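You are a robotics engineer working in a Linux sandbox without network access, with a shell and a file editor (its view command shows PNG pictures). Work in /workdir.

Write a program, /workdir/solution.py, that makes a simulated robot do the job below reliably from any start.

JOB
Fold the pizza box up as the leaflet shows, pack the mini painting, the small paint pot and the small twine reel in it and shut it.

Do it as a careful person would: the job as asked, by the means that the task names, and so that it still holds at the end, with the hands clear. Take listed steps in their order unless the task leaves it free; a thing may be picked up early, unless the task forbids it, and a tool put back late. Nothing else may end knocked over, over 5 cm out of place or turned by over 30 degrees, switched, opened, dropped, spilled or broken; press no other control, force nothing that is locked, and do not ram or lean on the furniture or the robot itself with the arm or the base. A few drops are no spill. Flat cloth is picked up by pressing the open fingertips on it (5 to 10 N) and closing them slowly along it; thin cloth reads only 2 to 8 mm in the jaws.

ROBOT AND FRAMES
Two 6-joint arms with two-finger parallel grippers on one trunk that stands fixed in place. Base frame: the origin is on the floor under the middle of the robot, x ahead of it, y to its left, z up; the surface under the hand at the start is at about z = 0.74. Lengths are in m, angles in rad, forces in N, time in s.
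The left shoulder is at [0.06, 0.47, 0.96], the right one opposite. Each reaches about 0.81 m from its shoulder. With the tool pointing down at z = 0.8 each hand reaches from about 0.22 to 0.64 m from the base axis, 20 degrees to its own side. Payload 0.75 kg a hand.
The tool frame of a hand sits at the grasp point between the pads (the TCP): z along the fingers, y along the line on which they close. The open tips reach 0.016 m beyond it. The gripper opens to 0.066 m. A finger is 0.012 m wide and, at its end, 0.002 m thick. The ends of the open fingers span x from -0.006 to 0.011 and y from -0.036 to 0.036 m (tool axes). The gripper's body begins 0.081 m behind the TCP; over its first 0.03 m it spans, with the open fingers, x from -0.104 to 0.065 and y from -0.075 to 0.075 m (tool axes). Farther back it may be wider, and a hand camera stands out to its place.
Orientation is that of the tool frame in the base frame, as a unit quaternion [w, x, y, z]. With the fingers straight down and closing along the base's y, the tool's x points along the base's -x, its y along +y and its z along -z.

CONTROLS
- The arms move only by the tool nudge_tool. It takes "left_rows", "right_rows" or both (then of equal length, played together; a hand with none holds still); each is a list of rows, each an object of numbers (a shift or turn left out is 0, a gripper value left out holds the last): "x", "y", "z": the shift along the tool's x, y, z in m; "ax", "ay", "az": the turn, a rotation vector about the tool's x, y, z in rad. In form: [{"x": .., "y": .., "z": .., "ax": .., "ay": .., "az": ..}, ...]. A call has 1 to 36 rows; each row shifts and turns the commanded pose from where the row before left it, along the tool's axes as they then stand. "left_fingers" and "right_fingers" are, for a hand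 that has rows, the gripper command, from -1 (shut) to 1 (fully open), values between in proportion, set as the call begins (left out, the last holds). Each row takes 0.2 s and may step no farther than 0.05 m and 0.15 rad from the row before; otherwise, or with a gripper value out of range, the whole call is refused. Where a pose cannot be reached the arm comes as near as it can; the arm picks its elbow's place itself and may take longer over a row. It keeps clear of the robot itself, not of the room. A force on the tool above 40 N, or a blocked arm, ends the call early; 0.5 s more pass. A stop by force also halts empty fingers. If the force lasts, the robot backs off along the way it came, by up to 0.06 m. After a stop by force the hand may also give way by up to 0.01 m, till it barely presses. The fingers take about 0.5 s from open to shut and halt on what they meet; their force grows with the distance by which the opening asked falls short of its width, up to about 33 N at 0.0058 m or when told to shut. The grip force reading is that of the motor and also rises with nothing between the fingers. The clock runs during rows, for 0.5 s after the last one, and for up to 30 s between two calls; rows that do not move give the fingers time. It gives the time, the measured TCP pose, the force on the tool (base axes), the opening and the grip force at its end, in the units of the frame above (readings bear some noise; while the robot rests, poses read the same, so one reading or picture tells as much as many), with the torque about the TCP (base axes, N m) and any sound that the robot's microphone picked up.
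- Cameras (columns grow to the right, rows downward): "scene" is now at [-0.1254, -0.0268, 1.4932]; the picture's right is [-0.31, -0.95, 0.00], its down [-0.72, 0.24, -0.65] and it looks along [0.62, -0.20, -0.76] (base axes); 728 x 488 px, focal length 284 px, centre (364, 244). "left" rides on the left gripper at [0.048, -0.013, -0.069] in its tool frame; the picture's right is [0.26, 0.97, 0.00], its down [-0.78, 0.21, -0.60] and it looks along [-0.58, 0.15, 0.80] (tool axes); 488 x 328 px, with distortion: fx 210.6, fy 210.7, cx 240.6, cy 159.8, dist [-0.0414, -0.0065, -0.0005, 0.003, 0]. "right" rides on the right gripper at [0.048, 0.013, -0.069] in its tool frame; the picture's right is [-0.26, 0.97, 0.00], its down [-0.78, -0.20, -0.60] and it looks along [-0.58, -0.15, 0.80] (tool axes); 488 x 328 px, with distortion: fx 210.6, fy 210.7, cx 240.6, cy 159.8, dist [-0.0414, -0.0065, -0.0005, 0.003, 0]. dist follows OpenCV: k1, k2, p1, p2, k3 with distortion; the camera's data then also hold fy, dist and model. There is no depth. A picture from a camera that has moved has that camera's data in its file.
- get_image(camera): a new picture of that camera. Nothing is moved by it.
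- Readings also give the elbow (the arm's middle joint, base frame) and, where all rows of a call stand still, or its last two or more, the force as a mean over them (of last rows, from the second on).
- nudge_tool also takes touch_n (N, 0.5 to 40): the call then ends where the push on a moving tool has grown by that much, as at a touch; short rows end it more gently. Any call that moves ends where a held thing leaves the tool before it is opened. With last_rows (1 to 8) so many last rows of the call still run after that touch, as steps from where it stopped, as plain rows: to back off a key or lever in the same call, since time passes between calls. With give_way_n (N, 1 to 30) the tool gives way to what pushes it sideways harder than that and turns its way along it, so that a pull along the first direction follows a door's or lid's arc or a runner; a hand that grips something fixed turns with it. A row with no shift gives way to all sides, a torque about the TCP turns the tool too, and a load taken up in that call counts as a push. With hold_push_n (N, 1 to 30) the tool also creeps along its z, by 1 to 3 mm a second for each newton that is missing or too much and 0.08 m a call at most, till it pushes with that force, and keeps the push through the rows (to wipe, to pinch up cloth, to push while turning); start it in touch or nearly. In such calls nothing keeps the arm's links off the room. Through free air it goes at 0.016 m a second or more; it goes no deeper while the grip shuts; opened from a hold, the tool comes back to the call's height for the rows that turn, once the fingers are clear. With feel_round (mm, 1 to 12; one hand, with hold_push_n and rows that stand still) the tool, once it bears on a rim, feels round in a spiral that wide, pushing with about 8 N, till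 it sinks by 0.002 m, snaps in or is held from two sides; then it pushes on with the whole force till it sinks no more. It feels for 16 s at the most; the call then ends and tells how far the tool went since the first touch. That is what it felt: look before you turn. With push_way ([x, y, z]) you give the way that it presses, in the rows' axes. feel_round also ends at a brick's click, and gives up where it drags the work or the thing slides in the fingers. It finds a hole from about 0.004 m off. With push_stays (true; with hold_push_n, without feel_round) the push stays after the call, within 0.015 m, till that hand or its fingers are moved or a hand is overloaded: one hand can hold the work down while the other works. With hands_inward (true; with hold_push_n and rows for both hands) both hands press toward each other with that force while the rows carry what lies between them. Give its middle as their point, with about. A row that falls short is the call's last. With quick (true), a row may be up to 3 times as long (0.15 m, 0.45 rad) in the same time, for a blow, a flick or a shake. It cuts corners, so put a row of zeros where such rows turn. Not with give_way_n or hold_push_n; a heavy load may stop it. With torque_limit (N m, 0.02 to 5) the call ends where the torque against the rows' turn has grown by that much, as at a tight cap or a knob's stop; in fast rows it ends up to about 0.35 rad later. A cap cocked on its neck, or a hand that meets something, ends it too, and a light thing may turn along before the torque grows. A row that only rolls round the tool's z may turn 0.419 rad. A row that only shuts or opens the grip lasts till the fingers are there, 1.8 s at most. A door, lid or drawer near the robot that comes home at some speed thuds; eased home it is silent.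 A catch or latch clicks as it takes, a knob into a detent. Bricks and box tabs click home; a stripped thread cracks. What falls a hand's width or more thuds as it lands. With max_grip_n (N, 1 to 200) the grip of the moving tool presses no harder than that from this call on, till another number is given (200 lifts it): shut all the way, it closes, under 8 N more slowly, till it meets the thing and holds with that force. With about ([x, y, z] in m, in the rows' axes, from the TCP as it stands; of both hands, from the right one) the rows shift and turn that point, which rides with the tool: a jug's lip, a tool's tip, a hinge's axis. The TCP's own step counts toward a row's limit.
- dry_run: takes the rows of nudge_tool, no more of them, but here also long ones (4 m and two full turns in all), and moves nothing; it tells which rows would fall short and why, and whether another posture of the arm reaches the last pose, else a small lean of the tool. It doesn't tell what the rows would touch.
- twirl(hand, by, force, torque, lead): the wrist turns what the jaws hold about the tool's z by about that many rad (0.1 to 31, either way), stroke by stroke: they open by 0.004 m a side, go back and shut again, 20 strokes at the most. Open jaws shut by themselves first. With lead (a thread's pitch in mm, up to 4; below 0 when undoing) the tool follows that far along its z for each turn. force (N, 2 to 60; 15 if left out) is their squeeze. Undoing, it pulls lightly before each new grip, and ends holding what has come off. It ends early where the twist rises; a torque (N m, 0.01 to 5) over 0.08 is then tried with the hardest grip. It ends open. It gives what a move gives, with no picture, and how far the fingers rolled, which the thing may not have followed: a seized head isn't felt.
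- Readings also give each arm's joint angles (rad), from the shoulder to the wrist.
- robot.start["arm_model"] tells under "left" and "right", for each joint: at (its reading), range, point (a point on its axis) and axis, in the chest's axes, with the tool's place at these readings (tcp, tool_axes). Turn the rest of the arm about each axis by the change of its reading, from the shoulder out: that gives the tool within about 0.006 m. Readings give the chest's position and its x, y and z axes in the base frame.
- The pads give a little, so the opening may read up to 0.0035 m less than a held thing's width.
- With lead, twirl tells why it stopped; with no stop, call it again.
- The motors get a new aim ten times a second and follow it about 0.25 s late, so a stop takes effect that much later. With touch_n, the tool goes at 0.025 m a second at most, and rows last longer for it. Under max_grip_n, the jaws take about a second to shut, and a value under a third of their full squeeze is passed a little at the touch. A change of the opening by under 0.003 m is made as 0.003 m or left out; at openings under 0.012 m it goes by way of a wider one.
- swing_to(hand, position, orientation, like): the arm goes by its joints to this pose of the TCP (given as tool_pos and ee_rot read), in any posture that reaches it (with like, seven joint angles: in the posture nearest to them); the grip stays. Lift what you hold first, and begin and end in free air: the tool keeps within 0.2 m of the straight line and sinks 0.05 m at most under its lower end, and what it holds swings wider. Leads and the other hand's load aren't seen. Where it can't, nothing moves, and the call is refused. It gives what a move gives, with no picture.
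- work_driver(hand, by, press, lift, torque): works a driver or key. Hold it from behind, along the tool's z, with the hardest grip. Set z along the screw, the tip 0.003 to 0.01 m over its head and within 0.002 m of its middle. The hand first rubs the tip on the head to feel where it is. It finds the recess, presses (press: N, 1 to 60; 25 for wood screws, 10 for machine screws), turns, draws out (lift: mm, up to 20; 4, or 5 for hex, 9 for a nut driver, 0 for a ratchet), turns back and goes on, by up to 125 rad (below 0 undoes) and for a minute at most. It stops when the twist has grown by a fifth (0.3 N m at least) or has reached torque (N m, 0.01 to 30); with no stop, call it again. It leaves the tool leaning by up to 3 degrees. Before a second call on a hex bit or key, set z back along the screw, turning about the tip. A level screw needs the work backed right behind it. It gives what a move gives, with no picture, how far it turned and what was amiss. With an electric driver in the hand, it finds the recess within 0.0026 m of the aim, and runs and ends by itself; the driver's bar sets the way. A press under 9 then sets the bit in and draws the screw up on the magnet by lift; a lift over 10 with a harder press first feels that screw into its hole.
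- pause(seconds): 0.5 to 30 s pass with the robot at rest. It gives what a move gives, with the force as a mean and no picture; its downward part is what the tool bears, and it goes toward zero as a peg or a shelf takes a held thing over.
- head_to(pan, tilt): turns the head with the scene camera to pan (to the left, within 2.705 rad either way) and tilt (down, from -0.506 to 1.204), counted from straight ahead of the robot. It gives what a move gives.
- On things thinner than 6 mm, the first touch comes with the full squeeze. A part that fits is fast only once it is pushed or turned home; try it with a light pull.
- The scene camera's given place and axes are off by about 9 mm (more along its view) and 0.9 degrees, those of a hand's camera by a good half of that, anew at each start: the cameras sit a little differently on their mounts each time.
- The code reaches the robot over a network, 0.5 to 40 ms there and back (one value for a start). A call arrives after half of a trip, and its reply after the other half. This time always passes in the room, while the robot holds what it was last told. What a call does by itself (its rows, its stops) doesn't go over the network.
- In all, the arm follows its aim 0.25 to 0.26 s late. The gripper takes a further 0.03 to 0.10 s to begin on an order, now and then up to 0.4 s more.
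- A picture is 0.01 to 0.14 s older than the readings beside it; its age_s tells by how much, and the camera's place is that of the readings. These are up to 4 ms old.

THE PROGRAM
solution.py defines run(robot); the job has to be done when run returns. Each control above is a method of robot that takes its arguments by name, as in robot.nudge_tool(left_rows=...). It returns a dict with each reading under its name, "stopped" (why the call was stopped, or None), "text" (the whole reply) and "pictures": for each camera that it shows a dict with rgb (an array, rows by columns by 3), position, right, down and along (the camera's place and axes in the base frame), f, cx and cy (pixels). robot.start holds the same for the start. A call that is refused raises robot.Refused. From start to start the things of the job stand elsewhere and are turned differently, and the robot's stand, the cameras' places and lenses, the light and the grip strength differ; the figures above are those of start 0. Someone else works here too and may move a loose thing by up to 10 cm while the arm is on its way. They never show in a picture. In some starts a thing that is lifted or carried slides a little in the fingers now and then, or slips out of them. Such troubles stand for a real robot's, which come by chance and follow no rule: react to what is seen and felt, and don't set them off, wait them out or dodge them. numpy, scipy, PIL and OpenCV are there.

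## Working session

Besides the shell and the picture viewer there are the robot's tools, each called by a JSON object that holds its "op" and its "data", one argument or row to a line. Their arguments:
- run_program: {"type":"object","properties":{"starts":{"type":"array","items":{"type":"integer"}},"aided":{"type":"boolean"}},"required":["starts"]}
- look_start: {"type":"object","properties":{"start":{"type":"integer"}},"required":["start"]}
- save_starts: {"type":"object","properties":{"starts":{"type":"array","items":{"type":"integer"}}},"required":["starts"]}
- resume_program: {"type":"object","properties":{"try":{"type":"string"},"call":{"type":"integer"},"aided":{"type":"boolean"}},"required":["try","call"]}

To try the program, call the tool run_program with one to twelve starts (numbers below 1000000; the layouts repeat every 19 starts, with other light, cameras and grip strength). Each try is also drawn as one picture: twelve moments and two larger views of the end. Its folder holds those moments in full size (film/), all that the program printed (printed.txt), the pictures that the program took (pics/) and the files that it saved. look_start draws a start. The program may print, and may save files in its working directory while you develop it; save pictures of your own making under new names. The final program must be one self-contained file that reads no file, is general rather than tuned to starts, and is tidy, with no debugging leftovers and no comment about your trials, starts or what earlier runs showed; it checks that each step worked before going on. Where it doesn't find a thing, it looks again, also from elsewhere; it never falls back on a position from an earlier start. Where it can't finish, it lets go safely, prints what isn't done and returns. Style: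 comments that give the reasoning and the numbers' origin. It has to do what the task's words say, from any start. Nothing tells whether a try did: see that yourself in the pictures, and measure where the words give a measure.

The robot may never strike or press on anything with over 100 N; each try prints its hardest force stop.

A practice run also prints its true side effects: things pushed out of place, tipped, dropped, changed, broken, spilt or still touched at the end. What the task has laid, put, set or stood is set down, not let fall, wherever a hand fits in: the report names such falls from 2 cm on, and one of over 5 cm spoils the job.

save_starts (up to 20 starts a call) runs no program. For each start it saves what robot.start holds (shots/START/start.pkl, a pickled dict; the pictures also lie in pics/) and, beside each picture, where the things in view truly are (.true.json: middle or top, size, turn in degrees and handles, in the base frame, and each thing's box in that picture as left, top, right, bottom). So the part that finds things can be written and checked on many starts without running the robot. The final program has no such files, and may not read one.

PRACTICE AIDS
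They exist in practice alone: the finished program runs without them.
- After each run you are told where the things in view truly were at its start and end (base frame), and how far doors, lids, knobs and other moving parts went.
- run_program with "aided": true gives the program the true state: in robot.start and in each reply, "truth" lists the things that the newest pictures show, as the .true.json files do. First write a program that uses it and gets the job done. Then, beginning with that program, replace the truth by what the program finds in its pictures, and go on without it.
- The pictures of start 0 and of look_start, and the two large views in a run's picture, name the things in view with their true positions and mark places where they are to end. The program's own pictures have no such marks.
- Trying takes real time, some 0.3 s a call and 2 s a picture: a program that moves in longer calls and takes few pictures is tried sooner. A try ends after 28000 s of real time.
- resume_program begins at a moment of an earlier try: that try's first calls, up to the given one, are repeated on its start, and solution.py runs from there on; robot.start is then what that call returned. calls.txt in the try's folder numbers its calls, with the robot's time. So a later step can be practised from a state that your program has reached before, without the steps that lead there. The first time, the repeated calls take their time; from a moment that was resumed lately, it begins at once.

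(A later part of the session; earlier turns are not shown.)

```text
The box is folded, packed and shut.

start 1338: the program ran to its end; ended at 1264 s after 890 calls; force stops 4, the hardest at 41 N; side effects: none; picture: runs/170_start1338/film.png
truly, at the start (base frame, m): pizza box middle [0.309, -0.058, 0.741], turned 165.0 degrees; mini painting middle [0.554, 0.287, 0.752], turned -93.0 degrees; pizza box inside top [0.309, -0.06, 0.743], turned 165.0 degrees; small paint pot middle [0.464, 0.293, 0.754], turned -93.0 degrees; small twine reel middle [0.386, 0.297, 0.754], turned -93.0 degrees; pizza box right side middle [0.197, -0.029, 0.741], turned to 0.0 degrees (shut 90.0, open 0.0); kit tray middle [0.474, 0.292, 0.745], turned -93.0 degrees; pizza box front wall middle [0.339, 0.059, 0.741], turned to -0.0 degrees (shut 90.0, open 0.0); pizza box back wall middle [0.279, -0.175, 0.741], turned to -0.0 degrees (shut 90.0, open 0.0); pizza box left side middle [0.421, -0.087, 0.741], turned to 0.0 degrees (shut 90.0, open 0.0); pizza box wall top middle [0.346, 0.086, 0.741], turned to -0.0 degrees (shut 90.0, open 0.0); pizza box right front ear middle [0.228, 0.09, 0.741], turned to -0.0 degrees (shut 90.0, open 0.0); pizza box right back ear middle [0.167, -0.145, 0.741], turned to 0.0 degrees (shut 90.0, open 0.0); pizza box inner wall middle [0.353, 0.112, 0.741], turned to 0.0 degrees (shut 90.0, open 0.0); pizza box left front ear middle [0.451, 0.032, 0.741], turned to -0.0 degrees (shut 90.0, open 0.0); pizza box left back ear middle [0.391, -0.203, 0.741], turned to 0.0 degrees (shut 90.0, open 0.0)
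truly, at the end (base frame, m): pizza box middle [0.337, -0.052, 0.741], turned 171.0 degrees; mini painting middle [0.303, -0.083, 0.751], turned 169.0 degrees; pizza box inside top [0.336, -0.054, 0.743], turned 171.0 degrees; small paint pot middle [0.37, -0.085, 0.753], turned 19.0 degrees; small twine reel middle [0.352, -0.009, 0.753], turned 33.0 degrees; yellow t-shirt middle [0.515, 0.505, 0.762], its own corners (two of the hem, then the upper outer ends) [[0.566, 0.528, 0.743], [0.511, 0.499, 0.742], [0.483, 0.567, 0.741], [0.559, 0.39, 0.741]], the middle of its top edge [0.47, 0.47, 0.742], 22% lying open; kit tray middle [0.474, 0.292, 0.745], turned -93.0 degrees
truly, parts that move: pizza box right side turns from 90 (shut) to 0 (open) degrees: 0 at the start, 0 to 145.6 on the way, 89.6 at the end; pizza box front wall turns from 90 (shut) to 0 (open) degrees: -0 at the start, -0.7 to 91.9 on the way, 89.5 at the end; pizza box back wall turns from 90 (shut) to 0 (open) degrees: -0 at the start, -0.3 to 90.6 on the way, 88.3 at the end; pizza box left side turns from 90 (shut) to 0 (open) degrees: 0 at the start, 0 to 153.3 on the way, 89.5 at the end; pizza box wall top turns from 90 (shut) to 0 (open) degrees: -0 at the start, -0.2 to 97.4 on the way, 80.5 at the end; pizza box right front ear turns from 90 (shut) to 0 (open) degrees: -0 at the start, -26.3 to 165.1 on the way, 89.6 at the end; pizza box right back ear turns from 90 (shut) to 0 (open) degrees: 0 at the start, -26.3 to 172 on the way, 90.8 at the end; pizza box inner wall turns from 90 (shut) to 0 (open) degrees: 0 at the start, 0 to 110.8 on the way, 98.5 at the end
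Done after 92 s: finding the blank
Done after 213 s: the far side wall
Done after 385 s: the near side wall
Done after 428 s: the near back ear
Done after 465 s: the far back ear
Done after 527 s: the far front ear
Done after 585 s: the near front ear
Done after 614 s: the front wall
Done after 677 s: the inner wall
Done after 792 s: the far wing
Done after 929 s: the near wing
Done after 994 s: the flap
Done after 1086 s: the back wall
Done after 1201 s: the packing
Done after 1264 s: shutting the lid
The box is folded, packed and shut.

start 1339: the program ran to its end; ended at 1300 s after 925 calls; force stops 6, the hardest at 40 N; side effects: none; picture: runs/170_start1339/film.png
truly, at the start (base frame, m): pizza box middle [0.257, -0.064, 0.741], turned -174.0 degrees; mini painting middle [0.389, 0.245, 0.752], turned 104.0 degrees; pizza box inside top [0.257, -0.066, 0.743], turned -174.0 degrees; small paint pot middle [0.477, 0.267, 0.754], turned 104.0 degrees; small twine reel middle [0.552, 0.286, 0.754], turned 104.0 degrees; pizza box front wall middle [0.244, 0.056, 0.741], turned to -0.0 degrees (shut 90.0, open 0.0); pizza box wall top middle [0.241, 0.083, 0.741], turned to -0.0 degrees (shut 90.0, open 0.0); pizza box left side middle [0.372, -0.052, 0.741], turned to 0.0 degrees (shut 90.0, open 0.0); pizza box left front ear middle [0.358, 0.07, 0.741], turned to -0.0 degrees (shut 90.0, open 0.0); pizza box inner wall middle [0.238, 0.11, 0.741], turned to 0.0 degrees (shut 90.0, open 0.0); pizza box right side middle [0.142, -0.077, 0.741], turned to 0.0 degrees (shut 90.0, open 0.0); pizza box back wall middle [0.27, -0.184, 0.741], turned to -0.0 degrees (shut 90.0, open 0.0); pizza box left back ear middle [0.385, -0.171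, 0.741], turned to 0.0 degrees (shut 90.0, open 0.0); kit tray middle [0.467, 0.264, 0.745], turned 104.0 degrees; pizza box right back ear middle [0.156, -0.197, 0.741], turned to 0.0 degrees (shut 90.0, open 0.0); yellow t-shirt middle [0.465, 0.505, 0.762], its own corners (two of the hem, then the upper outer ends) [[0.515, 0.529, 0.743], [0.461, 0.499, 0.742], [0.432, 0.567, 0.741], [0.509, 0.39, 0.741]], the middle of its top edge [0.419, 0.47, 0.742], 22% lying open
truly, at the end (base frame, m): pizza box middle [0.326, -0.049, 0.741], turned 171.0 degrees; mini painting middle [0.291, -0.077, 0.751], turned 170.0 degrees; pizza box inside top [0.326, -0.051, 0.743], turned 171.0 degrees; small paint pot middle [0.362, -0.083, 0.753], turned 23.0 degrees; small twine reel middle [0.341, -0.01, 0.753], turned 66.0 degrees; yellow t-shirt middle [0.465, 0.505, 0.762], its own corners (two of the hem, then the upper outer ends) [[0.515, 0.529, 0.743], [0.461, 0.499, 0.742], [0.432, 0.567, 0.741], [0.509, 0.39, 0.741]], the middle of its top edge [0.419, 0.47, 0.742], 22% lying open; kit tray middle [0.467, 0.264, 0.745], turned 104.0 degrees
truly, parts that move: pizza box front wall turns from 90 (shut) to 0 (open) degrees: -0 at the start, -0.1 to 91.6 on the way, 89.5 at the end; pizza box wall top turns from 90 (shut) to 0 (open) degrees: -0 at the start, -0.2 to 97.1 on the way, 81.8 at the end; pizza box left side turns from 90 (shut) to 0 (open) degrees: 0 at the start, 0 to 148.9 on the way, 89.6 at the end; pizza box left front ear turns from 90 (shut) to 0 (open) degrees: -0 at the start, -28.6 to 167.8 on the way, 89.6 at the end; pizza box inner wall turns from 90 (shut) to 0 (open) degrees: 0 at the start, -0.1 to 109.4 on the way, 97.3 at the end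; pizza box right side turns from 90 (shut) to 0 (open) degrees: 0 at the start, 0 to 146.3 on the way, 89.6 at the end; pizza box back wall turns from 90 (shut) to 0 (open) degrees: -0 at the start, -0.2 to 90.6 on the way, 88.1 at the end; pizza box left back ear turns from 90 (shut) to 0 (open) degrees: 0 at the start, -29 to 172 on the way, 90.4 at the end
Done after 90 s: finding the blank
Done after 220 s: the far side wall
Done after 396 s: the near side wall
Done after 439 s: the near back ear
Done after 505 s: the far back ear
Done after 565 s: the far front ear
Done after 623 s: the near front ear
Done after 671 s: the front wall
Done after 735 s: the inner wall
Done after 850 s: the far wing
Done after 965 s: the near wing
Done after 1031 s: the flap
Done after 1124 s: the back wall
Done after 1238 s: the packing
Done after 1300 s: shutting the lid
The box is folded, packed and shut.

start 1340: the program ran to its end; ended at 1286 s after 906 calls; force stops 5, the hardest at 40 N; side effects: none; picture: runs/170_start1340/film.png
truly, at the start (base frame, m): pizza box middle [0.386, -0.138, 0.741], turned 179.0 degrees; mini painting middle [0.401, 0.235, 0.752], turned 72.0 degrees; pizza box inside top [0.386, -0.139, 0.743], turned 179.0 degrees; small paint pot middle [0.487, 0.207, 0.754], turned 72.0 degrees; small twine reel middle [0.561, 0.183, 0.754], turned 72.0 degrees; kit tray middle [0.477, 0.21, 0.745], turned 72.0 degrees; pizza box right side middle [0.27, -0.135, 0.741], turned to 0.0 degrees (shut 90.0, open 0.0); pizza box front wall middle [0.388, -0.017, 0.741], turned to -0.0 degrees (shut 90.0, open 0.0); pizza box right front ear middle [0.272, -0.013, 0.741], turned to -0.0 degrees (shut 90.0, open 0.0); pizza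 box wall top middle [0.388, 0.01, 0.741], turned to -0.0 degrees (shut 90.0, open 0.0); pizza box inner wall middle [0.389, 0.037, 0.741], turned to 0.0 degrees (shut 90.0, open 0.0); pizza box left side middle [0.501, -0.14, 0.741], turned to 0.0 degrees (shut 90.0, open 0.0); pizza box back wall middle [0.383, -0.258, 0.741], turned to -0.0 degrees (shut 90.0, open 0.0); pizza box left front ear middle [0.503, -0.017, 0.741], turned to -0.0 degrees (shut 90.0, open 0.0); pizza box right back ear middle [0.268, -0.256, 0.741], turned to 0.0 degrees (shut 90.0, open 0.0); yellow t-shirt middle [0.565, 0.455, 0.762], its own corners (two of the hem, then the upper outer ends) [[0.616, 0.478, 0.743], [0.561, 0.449, 0.742], [0.533, 0.517, 0.741], [0.609, 0.34, 0.741]], the middle of its top edge [0.52, 0.42, 0.742], 22% lying open
truly, at the end (base frame, m): pizza box middle [0.342, -0.079, 0.741], turned 174.0 degrees; mini painting middle [0.31, -0.113, 0.751], turned -8.0 degrees; pizza box inside top [0.342, -0.081, 0.743], turned 174.0 degrees; small paint pot middle [0.376, -0.113, 0.753], turned 21.0 degrees; small twine reel middle [0.356, -0.038, 0.753], turned 20.0 degrees; yellow t-shirt middle [0.565, 0.455, 0.762], its own corners (two of the hem, then the upper outer ends) [[0.616, 0.478, 0.743], [0.561, 0.449, 0.742], [0.533, 0.517, 0.741], [0.609, 0.34, 0.741]], the middle of its top edge [0.52, 0.42, 0.742], 22% lying open
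truly, parts that move: pizza box right side turns from 90 (shut) to 0 (open) degrees: 0 at the start, 0 to 162.6 on the way, 91.2 at the end; pizza box front wall turns from 90 (shut) to 0 (open) degrees: -0 at the start, -1.1 to 90.8 on the way, 89.5 at the end; pizza box right front ear turns from 90 (shut) to 0 (open) degrees: -0 at the start, -77.9 to 167.5 on the way, 89.6 at the end; pizza box wall top turns from 90 (shut) to 0 (open) degrees: -0 at the start, -0.2 to 96.8 on the way, 80.9 at the end; pizza box inner wall turns from 90 (shut) to 0 (open) degrees: 0 at the start, -0.1 to 110.1 on the way, 98.1 at the end; pizza box left side turns from 90 (shut) to 0 (open) degrees: 0 at the start, 0 to 147 on the way, 89.5 at the end; pizza box back wall turns from 90 (shut) to 0 (open) degrees: -0 at the start, -0.5 to 90.6 on the way, 88.5 at the end; pizza box left front ear turns from 90 (shut) to 0 (open) degrees: -0 at the start, -25 to 166.7 on the way, 89.6 at the end
Done after 88 s: finding the blank
Done after 186 s: the far side wall
Done after 348 s: the near side wall
Done after 409 s: the near back ear
Done after 445 s: the far back ear
Done after 506 s: the far front ear
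Done after 566 s: the near front ear
Done after 594 s: the front wall
Done after 664 s: the inner wall
Done after 780 s: the far wing
Done after 919 s: the near wing
Done after 991 s: the flap
Done after 1094 s: the back wall
Done after 1198 s: the packing
Done after 1286 s: shutting the lid
The box is folded, packed and shut.
```

```bash
cd /workdir && cat ends.py && python3 ends.py 170
```

```text
import sys,glob,json,cv2,numpy as np
ims=[]
for d in sorted(glob.glob('runs/%s_start*'%sys.argv[1])):
    f=sorted(glob.glob(d+'/pics/*_scene.png'),key=lambda s:int(s.split('/')[-1].split('_')[0]))[-1]
    im=cv2.imread(f); c=json.load(open(f[:-4]+'.json'))
    # find the card
    b,g,r=[im[...,k].astype(float) for k in range(3)]
    m=((r-b)/(r+b+1)>0.1)&(g<0.9*r)&(r>60)
    m[:110]=0; m[:,:150]=0; m[:,600:]=0
    m=cv2.morphologyEx(m.astype(np.uint8),cv2.MORPH_OPEN,np.ones((9,9),np.uint8))
    n,l,st,ce=cv2.connectedComponentsWithStats(m); x,y=ce[1+np.argmax(st[1:,4])] if n>1 else (364,300)
    s=0.36; M=np.array([[s,0,x-s*200],[0,s,y-s*150]])
    o=cv2.warpAffine(im,M,(400,300),flags=cv2.INTER_CUBIC|cv2.WARP_INVERSE_MAP)
    cv2.putText(o,d.split('start')[1],(4,18),0,0.6,(0,0,255),2); ims.append(o)
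ims+=[ims[0]*0]*(-len(ims)%4)
cv2.imwrite('tmp/ends.png',np.vstack([np.hstack(ims[i:i+4]) for i in range(0,len(ims),4)]))
```

View /workdir/tmp/ends.png

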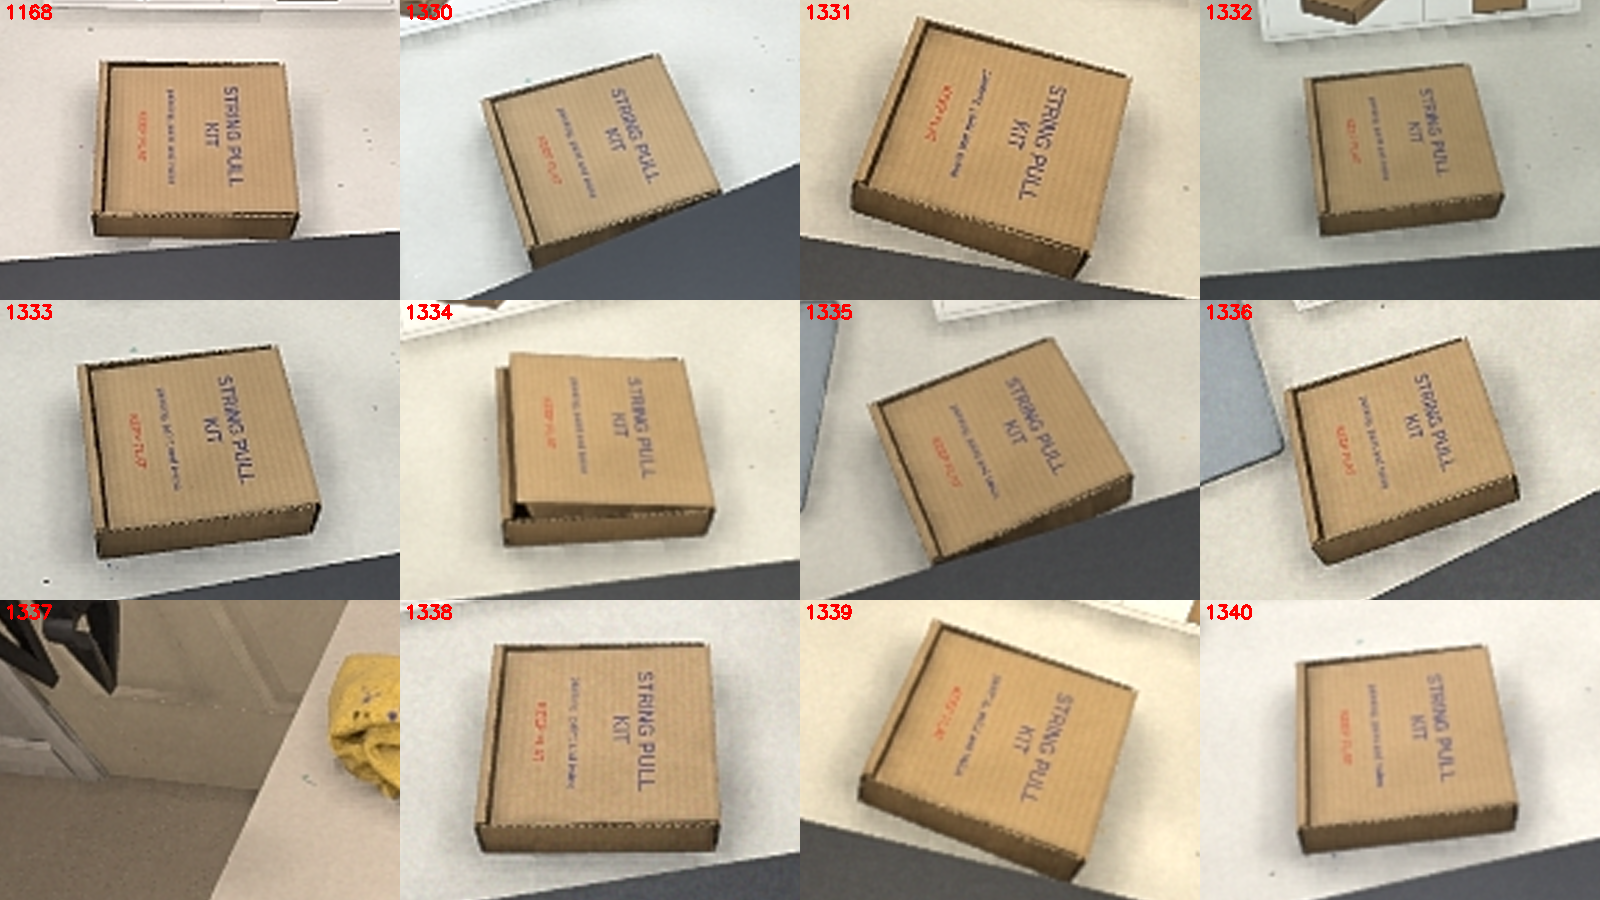

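```bash
cd /workdir && ls runs/170_start1334/film runs/170_start1334/pics | tail -40; tail -45 runs/170_start1334/calls.txt | cut -c1-200; cat runs/170_start1334/printed.txt | tail -5; grep -n "def shut_lid" -A110 core.py | head -190
```

```text
921_scene.json
921_scene.png
922_scene.json
922_scene.png
923_scene.json
923_scene.png
926_left.json
926_left.png
928_left.json
928_left.png
934_scene.json
934_scene.png
935_left.json
935_left.png
943_scene.json
943_scene.png
944_scene.json
944_scene.png
945_scene.json
945_scene.png
946_scene.json
946_scene.png
948_scene.json
948_scene.png
949_right.json
949_right.png
956_scene.json
956_scene.png
958_scene.json
958_scene.png
959_left.json
959_left.png
964_scene.json
964_scene.png
965_right.json
965_right.png
973_scene.json
973_scene.png
987_scene.json
987_scene.png
909 1267.6 s get_image
910 1267.9 s get_image
911 1268.1 s get_image
912 1268.2 s get_image
913 1274.9 s nudge_tool
914 1274.9 s get_image
915 1275.0 s get_image
916 1276.2 s nudge_tool
917 1277.9 s nudge_tool
918 1279.0 s nudge_tool
919 1281.8 s nudge_tool
920 1283.1 s nudge_tool
921 1284.7 s nudge_tool
922 1284.7 s get_image
923 1289.5 s nudge_tool
924 1289.5 s get_image
925 1289.6 s get_image
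926 1290.8 s nudge_tool
927 1291.5 s swing_to
928 1299.6 s nudge_tool
929 1300.4 s nudge_tool
930 1300.4 s get_image
931 1300.5 s get_image
932 1301.7 s nudge_tool
933 1304.0 s nudge_tool
934 1306.6 s nudge_tool
935 1310.5 s nudge_tool
936 1312.1 s nudge_tool
937 1314.0 s nudge_tool
938 1321.1 s nudge_tool
939 1321.1 s get_image
940 1322.5 s nudge_tool
941 1325.6 s nudge_tool
942 1326.6 s nudge_tool
943 1327.9 s nudge_tool
944 1328.9 s nudge_tool
945 1330.0 s nudge_tool
946 1330.8 s nudge_tool
947 1332.1 s nudge_tool
948 1333.5 s nudge_tool
949 1334.2 s swing_to
950 1339.2 s nudge_tool
951 1340.0 s swing_to
952 1344.0 s nudge_tool
953 1344.0 s get_image
Done after 1058 s: the flap
Done after 1152 s: the back wall
Done after 1268 s: the packing
Done after 1344 s: shutting the lid
The box is folded, packed and shut.
1886:    def shut_lid(self):
1887-        """Step 8. The right hand lays the lid down with one finger while its other backs the box.
1888-
1889-        The left first stops the box from sliding forward, then wipes the flap in behind the front wall.
1890-        The lid has no catch: it holds because the flap springs against the inner wall."""
1891-        right, left = self.right, self.left
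1892-
1893-        def lean(back, lid, out, off, axis, force=0):
1894-            return Pose(on_lid(back, lid, out, off), pitched(axis), finger(1, 0.06),
1895-                        force * toward(90 - back - lid), 0.06)
1896-
1897-        def press(force, *lids):
1898-            return [lean(90, lid, 52, 2, 170 - 0.7 * lid, force) for lid in lids]
1899-
1900-        def backing(v, axis):
1901-            return Pose((0, v, 37), pitched(axis), finger(-1, 0.06), width=0.06)
1902-
1903-        def wipe(v, z, tilt, inward=0, down=0):
1904-            """The fingertips' narrow sides; tilted by 11 degrees these stand upright."""
1905-            return Pose((0, v, z), leaning(-3, tilt, -U), np.array([0.008, 0, 0.017]), (0, -inward, -down), 0.04)
1906-
1907-        stop = Pose((0, 115, 40), leaning(-5, 55, V), width=0.0)
1908-        # The flap's edge passes the wall's top when the lid is at 77 degrees, and by then has to hang straight down.
1909-        flap_in = [wipe(*step) for step in
1910-                   ((135, 60, 5), (110, 60, 5, 1), (97, 61, 10, 2), (88, 66, 14, 3), (82, 73, 18, 3))]
1911-        flap_down = [flap_in[-1], wipe(82, 60, 24, 4, 1)]
1912-        on_top = wipe(68, 49, 22)
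1913-        for _ in range(6):
1914-            back, lid, flap = (self.box[name] for name in ("back", "lid", "flap"))
1915-            if back > 82 and lid > 84:
1916-                return
1917-            if lid < 25:
1918-                behind = [lean(back, lid, *step) for step in
1919-                          ((235, 70, 150), (215, 45, 150), (130, 30, 155), (105, 15, 160))]
1920-                over = [lean(*step) for step in ((55, 14, 90, 2, 162), (70, 20, 75, 2, 160), (85, 25, 62, 2, 150),
1921-                                                 (90, 35, 55, 2, 142), (90, 48, 52, 2, 136))]
1922-            else:       # a lid that has sprung open is bent already: the lower finger pushes the back wall up
1923-                behind = [backing(-195, 150).hover(), backing(-195, 150)]
1924-                over = [backing(-140, 150), backing(-105, 150), backing(-99, 140)]
1925-            ready = np.clip(81 - 0.225 * flap, 65, 75)      # the flap's edge then stands 30 mm over the fingertips
1926-            self.prepare([[(left, [stop, stop.but((0, 100, 32))]), (left, [flap_in[1], flap_down[1], on_top.hover()]),
1927-                           (right, [behind[0], behind[-1]] + over[::2] + press(0, 90))]])
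1928-            with contextlib.suppress(Stopped):
1929-                self.follow(left, [stop.but((0, 112, 32)), stop.but((0, 100, 32))], 0.0, 0.008)
1930-                self.follow(right, behind, 0.06, 0.02)
1931-                self.follow(right, over)
1932-                _, strain = self.insist(right, press(2, *np.linspace(57, ready, 4)))
1933-                self.follow(left, [stop.but((0, 150, 50)), stop.but((0, 170, 90))], step=0.02)
1934-                self.box = self.box.bent({"back": 90, "lid": ready})
1935-                self.travel(left, left.reach(*wipe(150, 90, 10).tool(self.box.place)), 0.04)
1936-                # So near its crease, a millimetre of the finger's error is a degree of the lid's.
1937-                too_far = self.lid_angle() - ready
1938-                if abs(too_far) > 3:
1939-                    better = press(0, ready - np.clip(too_far, -8, 12))[0]
1940-                    self.play(right, [(right.reach(*better.tool(self.box.place)), strain)] * 2)
1941-                self.follow(left, flap_in[:1], step=0.02)
1942-                self.insist(left, blended(flap_in, 0.006))
1943-                self.push(right, press(9, 72, 75))
1944-                holding_in = self.insist(left, blended(flap_down, 0.005))
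1945-                # Fingertips that nothing holds back have slipped over the flap: pressing on would flatten it.
1946-                if self.where(left, on_top.point)[1] > 68:
1947-                    # The flap sticks to the fingertips, but slides down past them while they move sideways.
1948-                    self.push(right, press(14, 79, 81))
1949-                    for width in (0.064, 0.02, 0.064, 0.04):
1950-                        self.play(left, [holding_in] * 2, width)
1951-                    self.insist(right, press(14, 81))
1952-                    self.follow(left, [wipe(110, 66, 20), wipe(120, 100, 15)])
1953-                    self.insist(right, press(9, 86, 90))
1954-                    self.follow(left, [on_top.at_height(100), on_top.at_height(60)])
1955-                    self.push(left, [on_top.but(force=-UP * down) for down in (4, 8, 8)])
1956-            self.withdraw(left)
1957-            self.withdraw(right)
1958-            for arm in (left, right):
1959-                self.park(arm)
1960-            self.look_at_lid((10, 35, 60))
1961-        raise Stuck("the lid does not stay shut")
1962-
1963-
1964-# ---------------------------------------------------------------- packing
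1965-
1966-def edge_directions(rgb):
1967-    """Twice the direction across the edge at each pixel, as a complex number.
1968-
1969-    Its length is 1 on a clear edge, and a half where the brightness changes by 2 % a pixel."""
1970-    level = cv2.GaussianBlur(np.log(rgb + 0.05), (0, 0), 0.8)
1971-    slope = np.nan_to_num(np.gradient(level, axis=0) + 1j * np.gradient(level, axis=1))
1972-    return (slope ** 2).mean(-1) / ((np.abs(slope) ** 2).mean(-1) + 0.02 ** 2)
1973-
1974-
1975-class Thing:
1976-    """Something to pack. Seen from above it is a rectangle of `half` its length and width, or a disc of `radius`.
1977-
1978-    looks(rgb) gives where its colour shows, and a measure that is higher on it than round it by 1 or
1979-    more; with `sides` that goes for its side faces too. spot is its place in the box (mm)."""
1980-
1981-    def __init__(self, name, height, spot, looks, sides=True, half=(0.0, 0.0), radius=0.0):
1982-        self.name, self.height, self.spot, self.looks, self.sides = name, height, spot, looks, sides
1983-        self.half, self.radius = np.array(half), radius
1984-        self.across = 2 * (half[1] + radius)
1985-        self.ways = np.radians(np.arange(0, 360, 15 if radius else 180))    # the turns at which it can be held
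1986-        if radius:
1987-            self.normals = circle(1.0)
1988-            self.outline = self.normals * radius
1989-        else:
1990-            self.normals = np.repeat([[1, 0], [0, 1], [-1, 0], [0, -1]], 8, axis=0)
1991-            along = np.tile(np.linspace(-0.8, 0.8, 8), 4)[:, None]
1992-            self.outline = (self.normals + along * self.normals[:, ::-1]) * half
1993-        self.place = None       # x, y and turn
1994-        self.fallen = False     # it was lifted and has not been set down on its spot
1995-        self.askew = False      # it was last seen not lying flat
1996-        self.tumbled = False    # a disc that has fallen: it may stand on its rim, and yet look flat
```

View /workdir/runs/170_start1334/film.png

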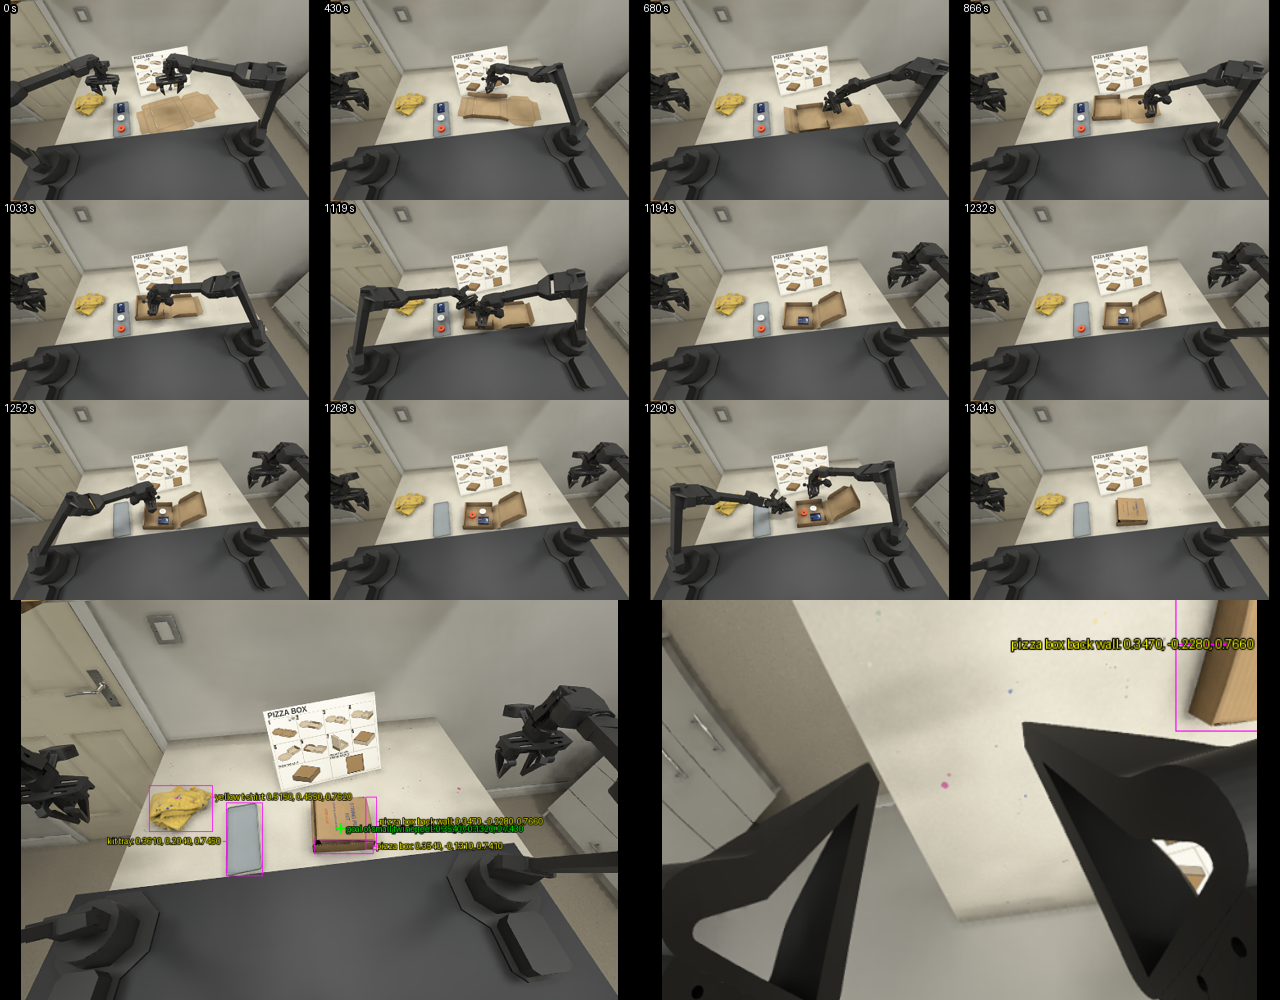

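```bash
cd /workdir && ls runs/170_start1334/film; cat > tmp/z.py <<'E'
import cv2,glob,numpy as np
o=[]
for d,c in (('1334',(375,262)),('1337',(375,262))):
    f=sorted(glob.glob('runs/170_start%s/film/11_*'%d))
    print(f)
    for g in f:
        if 'scene' in g or len(f)==1:
            im=cv2.imread(g); print(im.shape)
            o.append(cv2.resize(im[170:350,290:500],None,fx=4,fy=4,interpolation=cv2.INTER_CUBIC))
cv2.imwrite('tmp/z.png',np.hstack(o))
E
python3 tmp/z.py; grep -n "def look_at_lid" -A40 core.py; grep -n "def lid_angle" -A30 core.py; grep -n "def run" -A60 core.py
```

```text
00_0s.png
01_430s.png
02_680s.png
03_866s.png
04_1033s.png
05_1119s.png
06_1194s.png
07_1232s.png
08_1252s.png
09_1268s.png
10_1290s.png
11_1344s.png
['runs/170_start1334/film/11_1344s.png']
(400, 640, 3)
['runs/170_start1337/film/11_1232s.png']
(400, 640, 3)
1831:    def look_at_lid(self, flaps):
1832-        self.look(None, [{"back": back, "lid": lid, "flap": flap}
1833-                         for back in range(0, 93, 6) for lid in range(0, min(back + 13, 97), 6)
1834-                         for flap in ([88] if back + lid > 165 else flaps)])
1835-
1836-    def raise_back(self):
1837-        """Step 7, while the left hand pins the bottom: the right lifts the lid by its flap, then forks it over."""
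1838-        arm = self.right
1839-        pin = Pose((0, 10, 3), leaning(0, 35, V), width=0.0)
1840-
1841-        def by_flap(back, out=20):
1842-            flap = 180 - back - self.box["flap"]
1843-            return Pose(on_lid(back, 0, 183 + min(4, 0.15 * back)) + out * toward(flap),
1844-                        pitched(flap + min(12, 0.3 * back)), width=0.04)
1845-
1846-        def fork(back, lid, out, off, axis):
1847-            return Pose(on_lid(back, lid, out, off), pitched(axis), finger(-1, OPEN))
1848-
1849-        up_and_down = [by_flap(a) for a in np.r_[np.linspace(5, 58, 11), np.linspace(53, 18, 7)]]
1850-        over = [fork(*step) for step in ((35, 3, 165, 2, 145), (55, 7, 162, 2, 135), (70, 10, 160, 2, 120),
1851-                                         (85, 15, 160, 2, 100), (90, 33, 160, 2, 82))]
1852-        back_again = [fork(*step) for step in ((85, 15, 160, 2, 100), (60, 12, 160, 2, 122), (38, 10, 165, 5, 138),
1853-                                               (38, 10, 225, 5, 138))]
1854-        for _ in range(6):
1855-            back, lid = self.box["back"], self.box["lid"]
1856-            if back + lid > 35:
1857-                return
1858-            if back + lid < 9:
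1859-                self.prepare([[(self.left, [pin]), (arm, [by_flap(0, 70), by_flap(0), by_flap(58)])]])
1860-                with contextlib.suppress(Stopped):
1861-                    self.hold_down(self.left, pin, 15)
1862-                    self.follow(arm, [by_flap(0, 70), by_flap(0)], 0.04)
1863-                    self.grip(arm, 0.0, max_grip_n=20)
1864-                    self.follow(arm, up_and_down, step=0.02)
1865-                    self.grip(arm, 0.04, max_grip_n=200)
1866-                    self.follow(arm, [by_flap(18, 75)], step=0.02)
1867-            else:
1868-                under = [fork(back, lid, *step) for step in
1869-                         ((215, -90, 110), (225, -20, 125), (205, 15, 135), (168, 12, 140))]
1870-                self.prepare([[(self.left, [pin]), (arm, under[:2] + over[::2])]])
1871-                with contextlib.suppress(Stopped):
1880:    def lid_angle(self):
1881-        """The angle at which the right hand holds the lid, as seen from above; if that is not clear, as meant."""
1882-        guesses = [{"back": back, "lid": lid} for back in (84, 90) for lid in range(52, 90, 3)]
1883-        box, _, share = track(self.box, *self.from_above(), guesses)
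1884-        return box["back"] + box["lid"] - 90 if share > 0.7 else self.box["lid"]
1885-
1886-    def shut_lid(self):
1887-        """Step 8. The right hand lays the lid down with one finger while its other backs the box.
1888-
1889-        The left first stops the box from sliding forward, then wipes the flap in behind the front wall.
1890-        The lid has no catch: it holds because the flap springs against the inner wall."""
1891-        right, left = self.right, self.left
1892-
1893-        def lean(back, lid, out, off, axis, force=0):
1894-            return Pose(on_lid(back, lid, out, off), pitched(axis), finger(1, 0.06),
1895-                        force * toward(90 - back - lid), 0.06)
1896-
1897-        def press(force, *lids):
1898-            return [lean(90, lid, 52, 2, 170 - 0.7 * lid, force) for lid in lids]
1899-
1900-        def backing(v, axis):
1901-            return Pose((0, v, 37), pitched(axis), finger(-1, 0.06), width=0.06)
1902-
1903-        def wipe(v, z, tilt, inward=0, down=0):
1904-            """The fingertips' narrow sides; tilted by 11 degrees these stand upright."""
1905-            return Pose((0, v, z), leaning(-3, tilt, -U), np.array([0.008, 0, 0.017]), (0, -inward, -down), 0.04)
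1906-
1907-        stop = Pose((0, 115, 40), leaning(-5, 55, V), width=0.0)
1908-        # The flap's edge passes the wall's top when the lid is at 77 degrees, and by then has to hang straight down.
1909-        flap_in = [wipe(*step) for step in
1910-                   ((135, 60, 5), (110, 60, 5, 1), (97, 61, 10, 2), (88, 66, 14, 3), (82, 73, 18, 3))]
2323:def run(robot):
2324-    job = Job(robot)
2325-    undone = job.work(job.steps())
2326-    print("Not done: " + ", ".join(undone) if undone else "The box is folded, packed and shut.")
```

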